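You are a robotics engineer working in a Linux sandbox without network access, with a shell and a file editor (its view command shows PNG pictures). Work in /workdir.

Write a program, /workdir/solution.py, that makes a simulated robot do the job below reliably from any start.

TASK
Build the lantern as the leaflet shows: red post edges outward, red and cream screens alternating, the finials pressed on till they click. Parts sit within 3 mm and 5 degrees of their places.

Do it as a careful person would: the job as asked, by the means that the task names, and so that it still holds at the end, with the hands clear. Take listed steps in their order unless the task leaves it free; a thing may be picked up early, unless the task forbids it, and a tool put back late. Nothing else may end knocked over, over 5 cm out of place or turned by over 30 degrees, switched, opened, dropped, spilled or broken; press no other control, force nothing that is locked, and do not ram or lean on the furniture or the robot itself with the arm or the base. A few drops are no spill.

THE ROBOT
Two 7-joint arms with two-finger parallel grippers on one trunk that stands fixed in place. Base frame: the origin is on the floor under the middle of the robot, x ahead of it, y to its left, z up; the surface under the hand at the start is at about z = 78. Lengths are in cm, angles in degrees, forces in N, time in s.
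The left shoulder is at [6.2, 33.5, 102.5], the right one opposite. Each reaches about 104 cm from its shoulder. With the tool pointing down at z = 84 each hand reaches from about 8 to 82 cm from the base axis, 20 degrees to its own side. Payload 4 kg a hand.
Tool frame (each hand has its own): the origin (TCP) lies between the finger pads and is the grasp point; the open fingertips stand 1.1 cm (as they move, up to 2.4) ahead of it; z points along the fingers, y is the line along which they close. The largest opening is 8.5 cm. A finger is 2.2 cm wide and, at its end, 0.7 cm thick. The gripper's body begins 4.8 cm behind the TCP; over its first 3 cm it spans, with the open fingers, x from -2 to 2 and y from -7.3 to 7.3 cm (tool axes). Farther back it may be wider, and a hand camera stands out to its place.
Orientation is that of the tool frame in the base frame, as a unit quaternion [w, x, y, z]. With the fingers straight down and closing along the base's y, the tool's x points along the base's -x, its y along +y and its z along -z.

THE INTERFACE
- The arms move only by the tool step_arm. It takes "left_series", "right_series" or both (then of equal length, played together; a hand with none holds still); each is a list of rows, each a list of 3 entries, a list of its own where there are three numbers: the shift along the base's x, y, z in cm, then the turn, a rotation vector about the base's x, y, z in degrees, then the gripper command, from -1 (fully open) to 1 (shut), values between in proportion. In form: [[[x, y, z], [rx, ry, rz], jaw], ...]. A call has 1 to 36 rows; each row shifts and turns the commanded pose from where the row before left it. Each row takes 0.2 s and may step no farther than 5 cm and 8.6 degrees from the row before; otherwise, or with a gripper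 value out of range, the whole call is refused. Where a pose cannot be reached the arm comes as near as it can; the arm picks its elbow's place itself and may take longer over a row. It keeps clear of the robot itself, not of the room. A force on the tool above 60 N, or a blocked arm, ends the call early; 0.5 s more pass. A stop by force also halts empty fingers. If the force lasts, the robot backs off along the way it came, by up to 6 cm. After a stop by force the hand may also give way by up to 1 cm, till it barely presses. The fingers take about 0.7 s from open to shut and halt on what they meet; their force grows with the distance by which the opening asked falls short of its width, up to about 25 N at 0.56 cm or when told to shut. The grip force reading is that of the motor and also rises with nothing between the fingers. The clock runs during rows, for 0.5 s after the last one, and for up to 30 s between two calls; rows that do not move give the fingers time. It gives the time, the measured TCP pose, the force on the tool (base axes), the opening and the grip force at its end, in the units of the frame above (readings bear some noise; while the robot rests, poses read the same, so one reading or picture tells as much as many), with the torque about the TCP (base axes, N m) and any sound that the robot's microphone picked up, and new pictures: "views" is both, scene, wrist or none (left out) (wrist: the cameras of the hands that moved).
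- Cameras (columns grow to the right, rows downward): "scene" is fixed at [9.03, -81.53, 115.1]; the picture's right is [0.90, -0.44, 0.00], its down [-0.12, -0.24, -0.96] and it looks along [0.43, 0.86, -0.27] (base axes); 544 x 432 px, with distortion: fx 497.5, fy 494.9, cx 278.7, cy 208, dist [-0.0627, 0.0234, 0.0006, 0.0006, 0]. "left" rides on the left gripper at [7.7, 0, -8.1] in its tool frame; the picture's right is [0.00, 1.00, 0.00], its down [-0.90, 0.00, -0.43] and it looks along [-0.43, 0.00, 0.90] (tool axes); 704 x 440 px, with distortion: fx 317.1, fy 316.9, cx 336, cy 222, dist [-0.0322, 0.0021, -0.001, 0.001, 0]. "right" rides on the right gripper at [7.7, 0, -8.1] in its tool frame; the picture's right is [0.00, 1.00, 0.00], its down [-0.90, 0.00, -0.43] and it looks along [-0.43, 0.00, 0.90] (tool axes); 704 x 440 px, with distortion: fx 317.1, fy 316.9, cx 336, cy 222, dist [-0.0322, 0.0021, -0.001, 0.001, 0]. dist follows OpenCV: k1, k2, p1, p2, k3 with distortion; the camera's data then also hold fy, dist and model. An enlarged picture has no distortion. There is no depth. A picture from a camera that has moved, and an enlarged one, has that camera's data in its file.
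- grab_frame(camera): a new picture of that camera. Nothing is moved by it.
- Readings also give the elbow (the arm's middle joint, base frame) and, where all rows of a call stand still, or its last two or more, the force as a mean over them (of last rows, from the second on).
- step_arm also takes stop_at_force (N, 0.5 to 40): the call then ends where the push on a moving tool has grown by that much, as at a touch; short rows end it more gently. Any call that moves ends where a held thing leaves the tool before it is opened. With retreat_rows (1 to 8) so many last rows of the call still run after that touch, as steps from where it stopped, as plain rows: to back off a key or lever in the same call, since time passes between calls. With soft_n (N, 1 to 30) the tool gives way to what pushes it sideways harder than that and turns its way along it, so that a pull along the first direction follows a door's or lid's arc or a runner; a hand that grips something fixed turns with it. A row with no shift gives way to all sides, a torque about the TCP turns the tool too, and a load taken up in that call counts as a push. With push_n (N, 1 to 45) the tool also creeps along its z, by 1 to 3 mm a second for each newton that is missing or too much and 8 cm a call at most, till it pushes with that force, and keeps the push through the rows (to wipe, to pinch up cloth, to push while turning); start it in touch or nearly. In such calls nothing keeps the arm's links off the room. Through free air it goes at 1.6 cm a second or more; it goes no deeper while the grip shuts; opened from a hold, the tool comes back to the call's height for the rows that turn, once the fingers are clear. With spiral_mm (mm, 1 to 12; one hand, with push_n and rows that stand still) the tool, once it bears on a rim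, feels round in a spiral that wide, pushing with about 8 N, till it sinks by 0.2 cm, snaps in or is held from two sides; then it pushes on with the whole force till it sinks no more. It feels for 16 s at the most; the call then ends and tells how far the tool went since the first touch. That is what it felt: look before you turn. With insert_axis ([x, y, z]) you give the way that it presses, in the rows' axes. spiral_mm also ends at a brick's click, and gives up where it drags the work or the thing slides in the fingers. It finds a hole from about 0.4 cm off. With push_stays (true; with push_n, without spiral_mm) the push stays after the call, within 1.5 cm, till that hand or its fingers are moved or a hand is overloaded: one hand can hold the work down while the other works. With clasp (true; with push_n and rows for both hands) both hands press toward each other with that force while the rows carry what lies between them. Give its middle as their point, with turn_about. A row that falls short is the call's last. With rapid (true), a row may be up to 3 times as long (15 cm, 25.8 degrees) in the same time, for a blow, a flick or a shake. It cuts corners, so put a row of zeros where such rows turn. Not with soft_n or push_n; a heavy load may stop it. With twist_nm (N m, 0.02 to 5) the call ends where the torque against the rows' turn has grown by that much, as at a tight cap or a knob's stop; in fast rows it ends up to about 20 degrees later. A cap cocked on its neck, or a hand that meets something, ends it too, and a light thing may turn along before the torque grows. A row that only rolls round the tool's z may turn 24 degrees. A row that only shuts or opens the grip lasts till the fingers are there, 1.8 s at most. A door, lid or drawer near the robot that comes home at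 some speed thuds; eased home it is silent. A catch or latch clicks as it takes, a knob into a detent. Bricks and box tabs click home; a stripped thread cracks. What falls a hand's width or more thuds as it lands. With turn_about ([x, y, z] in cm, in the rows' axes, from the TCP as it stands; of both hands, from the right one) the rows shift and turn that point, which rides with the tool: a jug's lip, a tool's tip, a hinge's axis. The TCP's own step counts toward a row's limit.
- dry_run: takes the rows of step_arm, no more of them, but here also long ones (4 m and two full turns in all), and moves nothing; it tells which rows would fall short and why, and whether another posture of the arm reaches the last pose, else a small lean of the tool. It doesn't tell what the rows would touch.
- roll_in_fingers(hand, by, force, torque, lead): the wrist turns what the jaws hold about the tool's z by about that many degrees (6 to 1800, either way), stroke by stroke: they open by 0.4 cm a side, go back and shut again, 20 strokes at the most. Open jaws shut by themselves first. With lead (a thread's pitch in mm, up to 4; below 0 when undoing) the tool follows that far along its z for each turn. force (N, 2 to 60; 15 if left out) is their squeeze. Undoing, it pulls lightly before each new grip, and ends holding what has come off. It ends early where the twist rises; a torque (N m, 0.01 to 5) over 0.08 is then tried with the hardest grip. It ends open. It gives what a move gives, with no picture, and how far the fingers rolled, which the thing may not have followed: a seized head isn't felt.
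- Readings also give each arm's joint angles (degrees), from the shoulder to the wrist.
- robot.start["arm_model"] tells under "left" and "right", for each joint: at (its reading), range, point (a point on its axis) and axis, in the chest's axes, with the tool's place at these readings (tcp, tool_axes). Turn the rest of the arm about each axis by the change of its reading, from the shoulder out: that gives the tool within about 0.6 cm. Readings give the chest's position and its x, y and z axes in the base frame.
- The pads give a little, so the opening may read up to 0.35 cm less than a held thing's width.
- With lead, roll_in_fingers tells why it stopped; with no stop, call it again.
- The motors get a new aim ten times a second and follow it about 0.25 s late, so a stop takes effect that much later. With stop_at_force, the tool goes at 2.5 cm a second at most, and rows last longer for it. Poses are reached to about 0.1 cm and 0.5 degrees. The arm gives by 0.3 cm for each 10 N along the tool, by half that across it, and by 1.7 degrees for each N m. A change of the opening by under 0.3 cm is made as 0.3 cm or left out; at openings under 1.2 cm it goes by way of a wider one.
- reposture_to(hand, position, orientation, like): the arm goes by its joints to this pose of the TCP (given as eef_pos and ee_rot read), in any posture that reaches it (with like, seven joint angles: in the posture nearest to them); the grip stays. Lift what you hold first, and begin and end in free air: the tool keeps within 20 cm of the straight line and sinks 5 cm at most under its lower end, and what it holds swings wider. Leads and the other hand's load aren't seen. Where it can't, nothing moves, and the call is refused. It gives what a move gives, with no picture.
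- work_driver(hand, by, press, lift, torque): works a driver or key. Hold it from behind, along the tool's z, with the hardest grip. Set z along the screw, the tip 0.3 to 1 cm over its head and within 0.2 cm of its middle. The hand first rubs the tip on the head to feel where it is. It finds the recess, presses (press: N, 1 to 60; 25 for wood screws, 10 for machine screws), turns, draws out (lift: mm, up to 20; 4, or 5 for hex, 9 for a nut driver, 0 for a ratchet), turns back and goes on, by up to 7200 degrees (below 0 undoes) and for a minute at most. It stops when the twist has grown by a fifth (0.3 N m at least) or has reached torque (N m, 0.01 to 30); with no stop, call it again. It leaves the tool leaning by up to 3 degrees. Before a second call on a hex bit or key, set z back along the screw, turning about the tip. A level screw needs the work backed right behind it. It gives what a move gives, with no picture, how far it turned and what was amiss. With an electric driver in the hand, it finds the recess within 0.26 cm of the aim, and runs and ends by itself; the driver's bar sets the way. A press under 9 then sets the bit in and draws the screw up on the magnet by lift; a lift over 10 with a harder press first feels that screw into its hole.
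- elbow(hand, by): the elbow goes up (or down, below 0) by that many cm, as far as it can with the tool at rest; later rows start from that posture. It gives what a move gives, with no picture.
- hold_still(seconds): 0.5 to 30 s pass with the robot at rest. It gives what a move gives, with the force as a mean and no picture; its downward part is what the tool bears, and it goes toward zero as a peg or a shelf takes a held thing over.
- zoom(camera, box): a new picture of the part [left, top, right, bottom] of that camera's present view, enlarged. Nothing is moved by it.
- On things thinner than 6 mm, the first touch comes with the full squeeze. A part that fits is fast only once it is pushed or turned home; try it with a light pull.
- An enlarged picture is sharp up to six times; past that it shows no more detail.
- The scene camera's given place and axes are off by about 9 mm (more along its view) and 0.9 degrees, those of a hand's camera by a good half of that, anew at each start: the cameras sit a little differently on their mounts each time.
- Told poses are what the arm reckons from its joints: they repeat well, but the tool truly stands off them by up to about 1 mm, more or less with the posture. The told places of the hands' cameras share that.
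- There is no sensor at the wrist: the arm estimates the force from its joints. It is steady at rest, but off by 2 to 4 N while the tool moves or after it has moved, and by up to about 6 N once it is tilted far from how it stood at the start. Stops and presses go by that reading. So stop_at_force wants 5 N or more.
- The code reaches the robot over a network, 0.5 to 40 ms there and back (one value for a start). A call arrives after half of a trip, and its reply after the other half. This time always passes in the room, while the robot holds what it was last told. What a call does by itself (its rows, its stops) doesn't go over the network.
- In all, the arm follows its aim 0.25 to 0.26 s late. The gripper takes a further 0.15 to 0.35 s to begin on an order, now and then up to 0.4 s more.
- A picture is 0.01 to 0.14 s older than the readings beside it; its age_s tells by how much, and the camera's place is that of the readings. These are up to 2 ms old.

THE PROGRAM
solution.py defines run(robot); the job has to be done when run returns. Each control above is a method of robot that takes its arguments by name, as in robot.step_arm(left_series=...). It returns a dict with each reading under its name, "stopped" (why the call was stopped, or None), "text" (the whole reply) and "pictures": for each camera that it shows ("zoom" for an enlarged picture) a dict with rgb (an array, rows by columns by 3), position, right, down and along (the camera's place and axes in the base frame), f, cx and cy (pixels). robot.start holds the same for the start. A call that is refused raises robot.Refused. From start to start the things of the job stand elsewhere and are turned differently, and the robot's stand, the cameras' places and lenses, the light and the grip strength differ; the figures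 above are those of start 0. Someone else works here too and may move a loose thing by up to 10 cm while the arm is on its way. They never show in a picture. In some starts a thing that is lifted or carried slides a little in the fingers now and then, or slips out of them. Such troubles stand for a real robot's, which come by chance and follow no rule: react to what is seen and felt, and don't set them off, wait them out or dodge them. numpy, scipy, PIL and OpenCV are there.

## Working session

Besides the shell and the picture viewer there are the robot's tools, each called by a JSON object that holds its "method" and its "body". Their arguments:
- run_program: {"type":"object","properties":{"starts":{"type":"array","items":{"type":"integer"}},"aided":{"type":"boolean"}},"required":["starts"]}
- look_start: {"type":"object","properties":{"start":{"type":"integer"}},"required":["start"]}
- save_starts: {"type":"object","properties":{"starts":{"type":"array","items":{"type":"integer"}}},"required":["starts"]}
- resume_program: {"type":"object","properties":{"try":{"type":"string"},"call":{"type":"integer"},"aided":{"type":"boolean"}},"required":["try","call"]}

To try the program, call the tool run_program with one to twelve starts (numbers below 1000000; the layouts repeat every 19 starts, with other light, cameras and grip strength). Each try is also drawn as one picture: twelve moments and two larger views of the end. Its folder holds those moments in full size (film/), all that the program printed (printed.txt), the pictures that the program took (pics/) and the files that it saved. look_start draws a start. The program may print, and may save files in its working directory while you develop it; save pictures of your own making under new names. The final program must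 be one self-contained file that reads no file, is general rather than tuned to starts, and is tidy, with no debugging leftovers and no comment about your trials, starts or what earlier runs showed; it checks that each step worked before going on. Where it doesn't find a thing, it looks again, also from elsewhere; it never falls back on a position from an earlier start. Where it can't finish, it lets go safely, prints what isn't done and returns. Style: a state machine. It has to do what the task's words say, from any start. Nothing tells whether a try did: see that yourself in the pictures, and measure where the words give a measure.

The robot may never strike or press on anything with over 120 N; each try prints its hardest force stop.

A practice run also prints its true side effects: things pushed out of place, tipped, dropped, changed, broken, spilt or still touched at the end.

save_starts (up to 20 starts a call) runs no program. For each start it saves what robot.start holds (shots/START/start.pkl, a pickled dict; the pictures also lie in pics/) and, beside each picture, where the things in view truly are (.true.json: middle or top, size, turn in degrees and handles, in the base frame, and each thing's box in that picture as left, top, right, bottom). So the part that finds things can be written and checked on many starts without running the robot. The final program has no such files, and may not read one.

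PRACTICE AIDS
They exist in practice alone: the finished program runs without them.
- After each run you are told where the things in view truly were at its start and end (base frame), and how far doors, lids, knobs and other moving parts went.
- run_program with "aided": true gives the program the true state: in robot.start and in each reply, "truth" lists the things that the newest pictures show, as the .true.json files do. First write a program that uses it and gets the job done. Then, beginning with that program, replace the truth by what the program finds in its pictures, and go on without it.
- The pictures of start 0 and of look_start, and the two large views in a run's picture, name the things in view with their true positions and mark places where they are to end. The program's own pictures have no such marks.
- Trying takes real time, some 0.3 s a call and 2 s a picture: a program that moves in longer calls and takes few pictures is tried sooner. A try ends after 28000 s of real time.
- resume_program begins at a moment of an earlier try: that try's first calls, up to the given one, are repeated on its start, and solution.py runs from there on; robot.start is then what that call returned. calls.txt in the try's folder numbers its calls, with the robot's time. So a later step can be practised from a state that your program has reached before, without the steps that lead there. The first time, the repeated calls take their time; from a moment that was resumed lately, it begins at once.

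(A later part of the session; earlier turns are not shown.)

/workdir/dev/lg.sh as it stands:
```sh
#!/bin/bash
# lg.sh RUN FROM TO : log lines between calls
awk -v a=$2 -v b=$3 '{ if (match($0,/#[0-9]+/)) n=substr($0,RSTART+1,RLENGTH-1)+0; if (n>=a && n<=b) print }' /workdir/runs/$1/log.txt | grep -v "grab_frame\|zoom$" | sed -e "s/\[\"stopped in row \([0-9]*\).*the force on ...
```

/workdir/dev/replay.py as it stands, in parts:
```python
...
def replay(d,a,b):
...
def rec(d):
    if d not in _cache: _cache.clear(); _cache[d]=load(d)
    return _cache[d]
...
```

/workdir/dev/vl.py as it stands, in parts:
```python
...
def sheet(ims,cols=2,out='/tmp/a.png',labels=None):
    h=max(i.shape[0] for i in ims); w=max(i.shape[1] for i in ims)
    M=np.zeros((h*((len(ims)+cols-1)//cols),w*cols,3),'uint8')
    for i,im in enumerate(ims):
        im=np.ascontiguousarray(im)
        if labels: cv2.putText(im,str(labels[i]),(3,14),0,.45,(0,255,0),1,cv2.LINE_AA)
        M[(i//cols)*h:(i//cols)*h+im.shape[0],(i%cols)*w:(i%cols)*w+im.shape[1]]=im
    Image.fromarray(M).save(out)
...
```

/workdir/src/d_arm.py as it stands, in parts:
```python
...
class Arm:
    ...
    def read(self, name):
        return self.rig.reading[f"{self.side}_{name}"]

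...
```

```bash
cd /workdir; cat /tmp/o0 /tmp/o1 | cut -c1-260; dev/lg.sh 022_start38 455 522 200
```

```text
start38  | 0.85 0.02 ok 0.83 far[-0.01 -0.02  0.  ] rot[-0.   -0.16 -0.01] tray 0.88>0.94 rack 0.87>0.86 z0.04 | 0.80 0.02 ok 0.85 far[ 0.01 -0.   -0.02] rot[ 0.06  0.61 -0.12] tray 0.94>0.93 rack 0.70>0.70 34
start36  | 0.83 0.06 ok 0.71 far[-0.01  0.   -0.08] rot[-0.4  -0.27 -0.09] tray 0.89>0.89 rack 0.82>0.82 z9.00 | 0.85 0.02 ok 0.91 far[0.01 0.01 0.11] rot[0.13 0.96 0.24] tray 0.92>0.89 rack 0.78>0.81 31
start34  | 0.82 0.02 ok 0.81 far[-0.   -0.01 -0.06] rot[ 0.2  -0.02  0.12] tray 0.88>0.94 rack 0.82>0.80 z0.05 | 0.83 0.05 ok 0.88 far[-0.    0.    0.07] rot[-0.4   0.18 -0.02] tray 0.97>0.92 rack 0.77>0.78 31
start32  | 0.69 0.01 ok 0.83 far[ 0.05  0.01 -0.17] rot[-0.09  0.03 -0.03] tray 0.86>0.91 rack 0.80>0.78 z0.08 | 0.80 0.03 ok 0.90 far[ 0.   -0.    0.05] rot[-0.74 -0.18 -0.2 ] tray 0.94>0.89 rack 0.76>0.78 35
start30  | 0.72 0.02 ok 0.89 far[ 0.02  0.   -0.12] rot[-0.14  0.46 -0.2 ] tray 0.86>0.90 rack 0.83>0.82 z0.08 | 0.75 0.06 ok 0.89 far[0.   0.01 0.05] rot[-0.2 -0.5  0.2] tray 0.96>0.93 rack 0.74>0.75 26
start23  | 0.84 0.01 ok 0.80 far[ 0.01 -0.    0.01] rot[-0.18 -0.01 -0.01] tray 0.89>0.93 rack 0.82>0.83 z-0.01 | 0.83 0.03 ok 0.86 far[0.   0.   0.07] rot[-0.41  0.38 -0.03] tray 0.94>0.93 rack 0.75>0.76 26
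start29  | 0.81 0.02 ok 0.79 far[ 0.02  0.   -0.07] rot[0.65 0.4  0.15] tray 0.94>0.89 rack 0.83>0.83 z9.00 | 0.81 0.02 ok 0.92 far[-0.01  0.    0.07] rot[-0.17  0.85 -0.01] tray 0.97>0.95 rack 0.78>0.79 27
start27  | 0.72 0.00 ok 0.68 far[ 0.03 -0.01 -0.14] rot[-0.01  0.24  0.01] tray 0.89>0.95 rack 0.79>0.78 z0.07 | 0.81 0.01 ok 0.90 far[-0.    0.    0.07] rot[-0.21  0.33  0.09] tray 0.97>0.95 rack 0.79>0.80 30
start22  | 0.84 0.01 ok 0.77 far[ 0.02 -0.02 -0.09] rot[ 0.04  0.41 -0.  ] tray 0.89>0.94 rack 0.85>0.84 z0.07 | 0.81 0.02 ok 0.93 far[ 0.   -0.    0.01] rot[0.22 0.06 0.02] tray 0.96>0.94 rack 0.75>0.76 29
start12  | 0.83 0.00 ok 0.71 far[ 0.01 -0.01 -0.05] rot[-0.07 -0.05  0.01] tray 0.90>0.95 rack 0.85>0.85 z0.06 | 0.84 0.00 ok 0.89 far[-0.01  0.01  0.08] rot[-0.14  0.06  0.14] tray 0.95>0.91 rack 0.77>0.79 31
start37  | 0.86 0.00 ok 0.65 far[ 0.    0.01 -0.02] rot[0.31 0.02 0.17] tray 0.92>0.93 rack 0.80>0.79 z0.02 | 0.75 0.02 ok 0.88 far[ 0.   -0.    0.05] rot[-0.26  0.24  0.03] tray 0.96>0.93 rack 0.73>0.75 34
start35  | 0.85 0.02 ok 0.76 far[0.05 0.04 1.42] rot[-0.15  0.57  0.01] tray 0.63>0.94 rack 0.61>0.77 z0.07 | 0.83 0.01 ok 0.89 far[ 0.    0.   -0.02] rot[0.15 0.04 0.23] tray 0.97>0.92 rack 0.77>0.77 31
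start33  | 0.82 0.03 ok 0.82 far[ 0.02 -0.   -0.17] rot[0.12 0.46 0.13] tray 0.89>0.88 rack 0.81>0.76 z9.00 | 0.88 0.01 ok 0.91 far[-0.    0.    0.05] rot[0.08 0.05 0.18] tray 0.98>0.94 rack 0.79>0.81 29
start31  | 0.90 0.04 ok 0.77 far[ 0.   -0.02 -0.11] rot[-0.63  0.01 -0.41] tray 0.86>0.86 rack 0.82>0.82 z9.00 | 0.75 0.04 ok 0.89 far[-0.    0.    0.05] rot[-0.74  0.29  0.06] tray 0.98>0.94 rack 0.79>0.79 32
start25  | 0.73 0.06 ok 0.70 far[ 0.   -0.01 -0.07] rot[ 0.33  0.78 -0.32] tray 0.90>0.89 rack 0.82>0.75 z9.00 | 0.81 0.02 ok 0.82 far[-0.    0.01  0.06] rot[-0.21  0.42  0.12] tray 0.91>0.90 rack 0.80>0.80 26
start21  | 0.84 0.03 ok 0.80 far[ 0.01 -0.01 -0.09] rot[-0.43 -0.14 -0.2 ] tray 0.87>0.88 rack 0.84>0.82 z9.00 | 0.86 0.01 ok 0.88 far[-0.    0.    0.05] rot[0.15 0.33 0.13] tray 0.97>0.93 rack 0.78>0.79 28
start28  | 0.91 0.03 ok 0.84 far[ 0.01 -0.02 -0.1 ] rot[0.   0.61 0.11] tray 0.86>0.91 rack 0.81>0.82 z0.09 | 0.81 0.04 ok 0.87 far[0.   0.   0.02] rot[-0.41 -0.22 -0.03] tray 0.94>0.89 rack 0.75>0.75 29
start26  | 0.86 0.01 ok 0.83 far[ 0.01  0.   -0.06] rot[-0.15  0.57 -0.18] tray 0.95>0.89 rack 0.86>0.85 z9.00 | 0.81 0.02 ok 0.92 far[ 0.    0.   -0.05] rot[-0.11 -0.05  0.26] tray 0.97>0.97 rack 0.77>0.76 27
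start17  | 0.81 0.02 ok 0.76 far[ 0.    0.   -0.01] rot[-0.33  0.01 -0.06] tray 0.89>0.94 rack 0.83>0.83 z0.03 | 0.78 0.01 ok 0.91 far[ 0.   -0.01  0.01] rot[ 0.34  0.15 -0.07] tray 0.92>0.89 rack 0.75>0.77 30
start24  | 0.91 0.01 ok 0.66 far[ 0.   -0.01 -0.05] rot[ 0.1   0.21 -0.01] tray 0.88>0.93 rack 0.84>0.84 z0.06 | 0.79 0.01 ok 0.90 far[0.01 0.01 0.02] rot[ 0.04 -0.01  0.28] tray 0.96>0.92 rack 0.72>0.72 31
      confirm [0.83] FINIAL [45.38 41.23 78.93] az-90 ln90.3 ERR[ -4.83  48.7  -16.18] tyaw-17.0 ttilt0 moved [-0.17  0.19  0.03]
  #457 t721 step l 6  [45.32, 37.51, 83.19] F [2.8, -0.7, -0.8] o 2.68 
  #458 t723 step l 7 f8.0 [45.35, 38.85, 80.76] F [2.4, -1.2, -0.6] o 2.68 
  #459 t724 step l 1  [45.37, 38.87, 80.86] F [2.0, -1.1, -0.6] o 1.72 
  #460 t726 step l 6 f25 [45.35, 38.9, 83.89] F [0.7, -1.3, -1.3] o 1.72 
== CARRY #460 t726 real1194 finial@60 
  #462 t732 step l 25  [47.11, 6.02, 98.63] F [0.3, -5.1, 1.4] o 1.72 
== ALIGN #462 t732 real1204 finial@60 
      see_load [0.82] ('FINIAL [46.12  4.38 96.27] az59 ln0.1 ERR[-4.08 13.08  2.41] tyaw-17.0 ttilt0', 'fall 0.00', 'slid', ([-0.03,  0.01,  0.05]), ([-0.04, -0.  ,  0.01]))
      refit_base [0.61, 0.6] (True, 'BASE [44.62 -2.81 80.7 ] az13 ln0.0 ERR[0.02 0.09 0.05] tyaw13.0 ttilt0')
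      pinned [0.83, 0.8] [-0.01 -0.02  0.  ]
     TRUE SLIDE 0.00
== INSERT #464 t732 real1210 finial@60 
  #465 t736 step l 2  [47.88, 6.42, 98.66] F [0.4, -4.0, 1.1] o 1.72 
  #466 t738 step l 5 f8.0 [47.92, 6.44, 97.89] F [0.3, -3.9, 1.9] o 1.72 
      lower [] h 1.83 foot [-0.   -0.05]
  #467 t740 step l 10 f6.0 [47.93, 6.5, 96.47] F [0.5, -2.6, 2.2] o 1.72 
      lower [] h 0.41 foot [0.01 0.01]
      refit_base [0.63] (True, 'BASE [44.62 -2.8  80.7 ] az13 ln0.0 ERR[0.02 0.1  0.05] tyaw13.0 ttilt0')
  #469 t742 step l 1  [47.93, 6.5, 96.47] F [0.5, -2.4, 2.5] o 2.64 
  #470 t743 step l 4  [50.99, 11.72, 99.98] F [-0.9, -3.2, 2.6] o 2.64 
== CHECK #470 t743 real1229 finial@60 
      is_seated [0.64] ('finial', True_)
== NEXT #471 t743 real1230 finial@60 
== CHOOSE #471 t743 real1230 finial@180 
== TAKE #471 t743 real1231 finial@180 FINIAL [34.68 31.81 79.69] az-160 ln89.6 ERR[-16.69  40.1  -15.4 ] tyaw-17.0 ttilt0 tool [33.73 30.82 81.56] fingers [-0.12  0.32 -0.94] cost 2.5 direct False
  #473 t747 step l 15  [34.61, 28.59, 88.17] F [0.6, -1.5, 0.6] o 3.32 
      confirm [0.87] FINIAL [34.65 31.77 79.69] az-160 ln89.7 ERR[-16.71  40.04 -15.4 ] tyaw-17.0 ttilt0 moved [-0.03 -0.05  0.01]
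  #476 t749 step l 6  [34.02, 29.89, 84.15] F [1.0, -0.4, -0.4] o 3.32 
  #477 t751 step l 7 f8.0 [33.69, 30.76, 81.54] F [2.5, -1.8, 0.6] o 3.32 
  #478 t752 step l 1  [33.69, 30.76, 81.53] F [2.9, -2.1, 0.2] o 2.48 
  #479 t754 step l 6 f25 [33.67, 30.72, 84.51] F [2.3, -1.9, 1.1] o 2.48 
== RELAY #479 t754 real1248 finial@180 
  #481 t759 step l 12  [36.79, 26.97, 84.51] F [1.9, -2.1, 0.2] o 0.0 ['stopped in row 9 (left hand): the held thing left the tool; the commanded pose is now the measured one']
!! SETBACK the part slipped out of the fingers
== RECOVER #481 t759 real1261 finial@180 
== NEXT #481 t759 real1261 finial@180 
== CHOOSE #481 t759 real1261 finial@180 
  #483 t762 step l 8  [36.09, 31.47, 104.39] F [-0.1, -1.1, -1.6] o 0.0 
      identify [0.51, 0.55, 0.38, 0.34] FINIAL [37.4  27.87 79.7 ] az-163 ln90.1 ERR[-13.98  36.22 -15.4 ] tyaw-17.0 ttilt0
== TAKE #485 t762 real1270 finial@180 FINIAL [37.4  27.87 79.7 ] az-163 ln90.1 ERR[-13.98  36.22 -15.4 ] tyaw-17.0 ttilt0 tool [36.68 27.66 81.36] fingers [ 0.  0. -1.] cost 1.2 direct False
  #487 t769 step l 23  [36.69, 27.66, 88.34] F [1.0, -1.1, 0.6] o 2.68 
      confirm [0.67] FINIAL [37.52 27.8  79.71] az-163 ln90.3 ERR[-13.86  36.13 -15.4 ] tyaw-17.0 ttilt0 moved [ 0.12 -0.07  0.01]
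  #490 t771 step l 6  [36.75, 27.58, 84.16] F [2.1, -0.5, 1.2] o 2.68 
  #491 t773 step l 7 f8.0 [36.77, 27.59, 81.32] F [2.9, -1.4, 0.1] o 2.68 
  #492 t774 step l 1  [36.77, 27.59, 81.33] F [2.9, -1.3, 0.4] o 1.72 
  #493 t776 step l 6 f25 [36.79, 27.56, 84.34] F [2.4, -0.3, -1.5] o 1.72 
== RELAY #493 t776 real1288 finial@180 
  #495 t783 step l 19  [45.54, 40.24, 83.49] F [0.5, -1.1, 1.2] o 1.72 
  #496 t785 step l 8 f8.0 [45.53, 40.29, 80.42] F [0.2, -2.6, -1.2] o 1.76 
  #497 t786 step l 1  [45.53, 40.3, 80.41] F [0.2, -2.6, -0.9] o 2.72 
  #498 t788 step l 4  [45.55, 40.32, 87.44] F [2.2, -2.7, -0.1] o 2.72 
== NEXT #498 t788 real1307 finial@180 
== CHOOSE #498 t788 real1307 finial@180 
== TAKE #498 t788 real1308 finial@180 FINIAL [45.55 41.04 78.9 ] az-90 ln90.0 ERR[ -4.65  48.5  -16.2 ] tyaw-17.0 ttilt0 tool [45.55 38.73 80.79] fingers [ 0.    0.5  -0.87] cost 0.3 direct True
  #500 t790 step l 7  [45.56, 35.2, 86.89] F [1.0, -0.3, -0.3] o 2.72 
      confirm [0.68] FINIAL [45.66 41.3  78.93] az-94 ln90.3 ERR[ -4.62  48.76 -16.18] tyaw-17.0 ttilt0 moved [0.11 0.26 0.03]
  #503 t792 step l 7  [45.37, 37.62, 83.22] F [1.7, -0.9, 1.1] o 2.72 
  #504 t794 step l 7 f8.0 [45.52, 39.01, 80.75] F [2.8, -2.1, -0.9] o 2.72 
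  #505 t795 step l 1  [45.5, 38.98, 80.83] F [2.3, -1.6, -2.0] o 1.72 
  #506 t797 step l 6 f25 [45.47, 38.99, 83.86] F [1.2, -2.2, -0.5] o 1.72 
== CARRY #506 t797 real1321 finial@180 
  #508 t803 step l 25  [37.15, -3.69, 98.63] F [1.8, -2.5, 2.3] o 1.72 
== ALIGN #508 t803 real1332 finial@180 
      see_load [0.55] ('FINIAL [36.24 -5.16 96.31] az58 ln0.3 ERR[-13.96   3.55   2.45] tyaw-17.0 ttilt0', 'fall 0.00', 'slid', ([-0.1 ,  0.01, -0.14]), ([-0.02, -0.  , -0.  ]))
      refit_base [0.71] (True, 'BASE [44.6  -2.84 80.7 ] az13 ln0.0 ERR[0.   0.06 0.05] tyaw13.0 ttilt0')
      pinned [0.77, 0.81] [-0.01 -0.01  0.  ]
     TRUE SLIDE 0.00
== INSERT #510 t803 real1336 finial@180 
  #511 t805 step l 2  [37.72, -3.24, 98.62] F [0.7, -3.7, 1.6] o 1.72 
  #512 t807 step l 5 f8.0 [37.75, -3.23, 97.81] F [1.8, -4.1, 1.9] o 1.72 
      lower [] h 1.79 foot [ 0.02 -0.01]
  #513 t809 step l 10 f6.0 [37.65, -3.31, 96.8] F [-0.1, -2.3, 1.3] o 1.72 STOP10
      lower [] h 0.78 foot [-0.08 -0.08]
  #514 t810 step l 3 f30 [37.75, -3.24, 97.91] F [0.0, -3.2, -0.2] o 1.72 
      withdraw [] MISS 1 sunk 0.00 falls {float64(-0.21): float64(0.02)}
== CARRY #514 t810 real1351 finial@180 
  #516 t812 step l 2  [37.05, -3.82, 98.59] F [0.9, -1.0, -0.2] o 1.72 
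== ALIGN #516 t812 real1353 finial@180 
      see_load [0.54] ('FINIAL [36.16 -5.23 96.47] az59 ln0.2 ERR[-13.94   3.47   2.61] tyaw-17.0 ttilt0', 'fall -0.21', 'slid', ([ 0.06,  0.02, -0.29]), ([-0.02, -0.  ,  0.01]))
      refit_base [0.66] (True, 'BASE [44.6  -2.84 80.7 ] az13 ln0.0 ERR[0.   0.06 0.05] tyaw13.0 ttilt0')
      pinned [0.78, 0.81] [-0.02 -0.03  0.  ]
     TRUE SLIDE 0.00
== INSERT #518 t812 real1356 finial@180 
  #519 t814 step l 2  [37.69, -3.24, 98.41] F [0.7, -3.1, 1.9] o 1.72 
  #520 t815 step l 4 f8.0 [37.68, -3.28, 97.59] F [1.8, -2.5, 0.9] o 1.72 
      lower [] h 1.77 foot [-0.02 -0.04]
  #521 t817 step l 10 f6.0 [37.72, -3.29, 96.81] F [1.8, -2.5, 2.4] o 1.72 STOP9
      lower [] h 0.99 foot [ 0.01 -0.06]
  #522 t818 step l 3 f30 [37.72, -3.28, 97.91] F [1.6, -3.7, 0.3] o 1.72 
      withdraw [] MISS 2 sunk -0.21 falls {float64(-0.2): float64(0.0)}
== CARRY #522 t818 real1368 finial@180 
```

```bash
cd /workdir; dev/lg.sh 022_start38 560 640 170 | grep -v "step l" | head -40; ls runs/022_start38/pics | sed -n '1,3p'; cat > /tmp/v14.py <<'EOF'
import sys; B=sys.argv[1:]; sys.argv=['x']
exec(open('/workdir/dev/replay.py').read())
d=B[0]; ims=[];labels=[]; start,calls,states=rec(d)
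for n in eval(B[1]):
    if calls[n][0] not in('zoom','grab_frame'): print(n,calls[n][0]); continue
    p=list(calls[n][2]['pictures'].values())[0]; im=cv2.imdecode(np.frombuffer(p['rgb'],'uint8'),1); ims.append((255*(im/255)**.75).astype('uint8')); labels.append('#%d'%n)
sheet(ims,int(B[2]) if len(B)>2 else 3,labels=labels)
EOF
rm -f /tmp/a.png; python3 /tmp/v14.py 022_start38 "[475,484,485,489,502,510,517,518,566,567,568,569,570,571,572,573,635,636]"
```

```text
      see_load [0.65] ('FINIAL [37.52 -4.55 96.15] az179 ln0.2 ERR[-12.58   4.16   2.28] tyaw-17.0 ttilt0', 'fall -0.08', 'slid', ([-0.02, -0.  , -0.17]), ([ 0., -0.,  0.
      refit_base [0.61, 0.61] (True, 'BASE [44.53 -2.91 80.7 ] az13 ln0.0 ERR[-0.07 -0.01  0.05] tyaw13.0 ttilt0')
      pinned [0.73, 0.84] [-0.02 -0.03  0.  ]
     TRUE SLIDE 0.00
== INSERT #560 t861 real1471 finial@180 
      lower [] h 1.80 foot [-0.12 -0.18]
      lower [] h 1.00 foot [-0.13 -0.2 ]
      withdraw [] MISS 7 sunk -0.08 falls {float64(-0.08): float64(0.0)}
== CARRY #564 t869 real1486 finial@180 
== ALIGN #566 t870 real1488 finial@180 
      see_load [0.61] ('FINIAL [37.73 -4.72 96.32] az179 ln0.5 ERR[-12.45   3.99   2.45] tyaw-17.0 ttilt0', 'fall -0.08', 'slid', ([-0.02, -0.  , -0.16]), ([-0.,  0.,  0.
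      refit_base [0.62, 0.63] (True, 'BASE [44.55 -2.9  80.7 ] az14 ln0.0 ERR[-0.05 -0.    0.05] tyaw13.0 ttilt0')
      pinned [0.77, 0.84] [ 0.01 -0.01  0.  ]
     TRUE SLIDE 0.00
== INSERT #569 t870 real1493 finial@180 
      lower [] h 1.74 foot [0.18 0.08]
      lower [] h 0.34 foot [0.21 0.02]
      refit_base [0.62] (True, 'BASE [44.57 -2.93 80.7 ] az13 ln0.0 ERR[-0.03 -0.03  0.05] tyaw13.0 ttilt0')
== CHECK #575 t881 real1510 finial@180 
      is_seated [0.6] ('finial', True_)
== NEXT #576 t881 real1511 finial@180 
== CHOOSE #576 t881 real1511 finial@120 
== TAKE #576 t881 real1511 finial@120 FINIAL [44.04 24.62 79.7 ] az-92 ln90.1 ERR[ -6.09  32.08 -15.4 ] tyaw-17.0 ttilt0 tool [43.51 23.39 81.34] fingers [ 0.  0. -1.] co
      confirm [0.74] FINIAL [43.99 24.61 79.71] az-91 ln90.1 ERR[ -6.13  32.08 -15.4 ] tyaw-17.0 ttilt0 moved [-0.05 -0.01  0.  ]
== RELAY #584 t894 real1525 finial@120 
== NEXT #589 t904 real1538 finial@120 
== CHOOSE #589 t904 real1538 finial@120 
== TAKE #589 t904 real1538 finial@120 FINIAL [39.46 16.76 79.7 ] az0 ln90.0 ERR[ -9.4   25.46 -15.4 ] tyaw-17.0 ttilt0 tool [41.77 16.76 81.59] fingers [-0.5   0.   -0.87
      confirm [0.82] FINIAL [39.22 17.02 79.71] az1 ln90.0 ERR[ -9.64  25.73 -15.39] tyaw-17.0 ttilt0 moved [-0.24  0.26  0.01]
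== CARRY #597 t915 real1550 finial@120 
== ALIGN #599 t921 real1557 finial@120 
      see_load [0.75] ('FINIAL [40.04  2.88 96.25] az-167 ln0.1 ERR[-10.07  11.58   2.39] tyaw-17.0 ttilt0', 'fall 0.00', 'slid', ([0.  , 0.01, 0.  ]), ([-0.02,  0.  ,  0
      refit_base [0.59, 0.59] (True, 'BASE [44.62 -2.97 80.7 ] az14 ln0.0 ERR[ 0.02 -0.07  0.05] tyaw13.0 ttilt0')
      pinned [0.85, 0.88] [ 0. -0.  0.]
     TRUE SLIDE 0.00
== INSERT #601 t921 real1562 finial@120 
      lower [] h 1.80 foot [ 0.07 -0.03]
      lower [] h 0.42 foot [-0.02  0.02]
      refit_base [0.59, 0.62] (True, 'BASE [44.59 -2.92 80.7 ] az13 ln0.0 ERR[-0.01 -0.02  0.05] tyaw13.0 ttilt0')
== CHECK #607 t932 real1575 finial@120 
000_left.json
000_left.png
000_right.json
566 step_arm
570 step_arm
571 step_arm
572 step_arm
635 step_arm
636 step_arm
```

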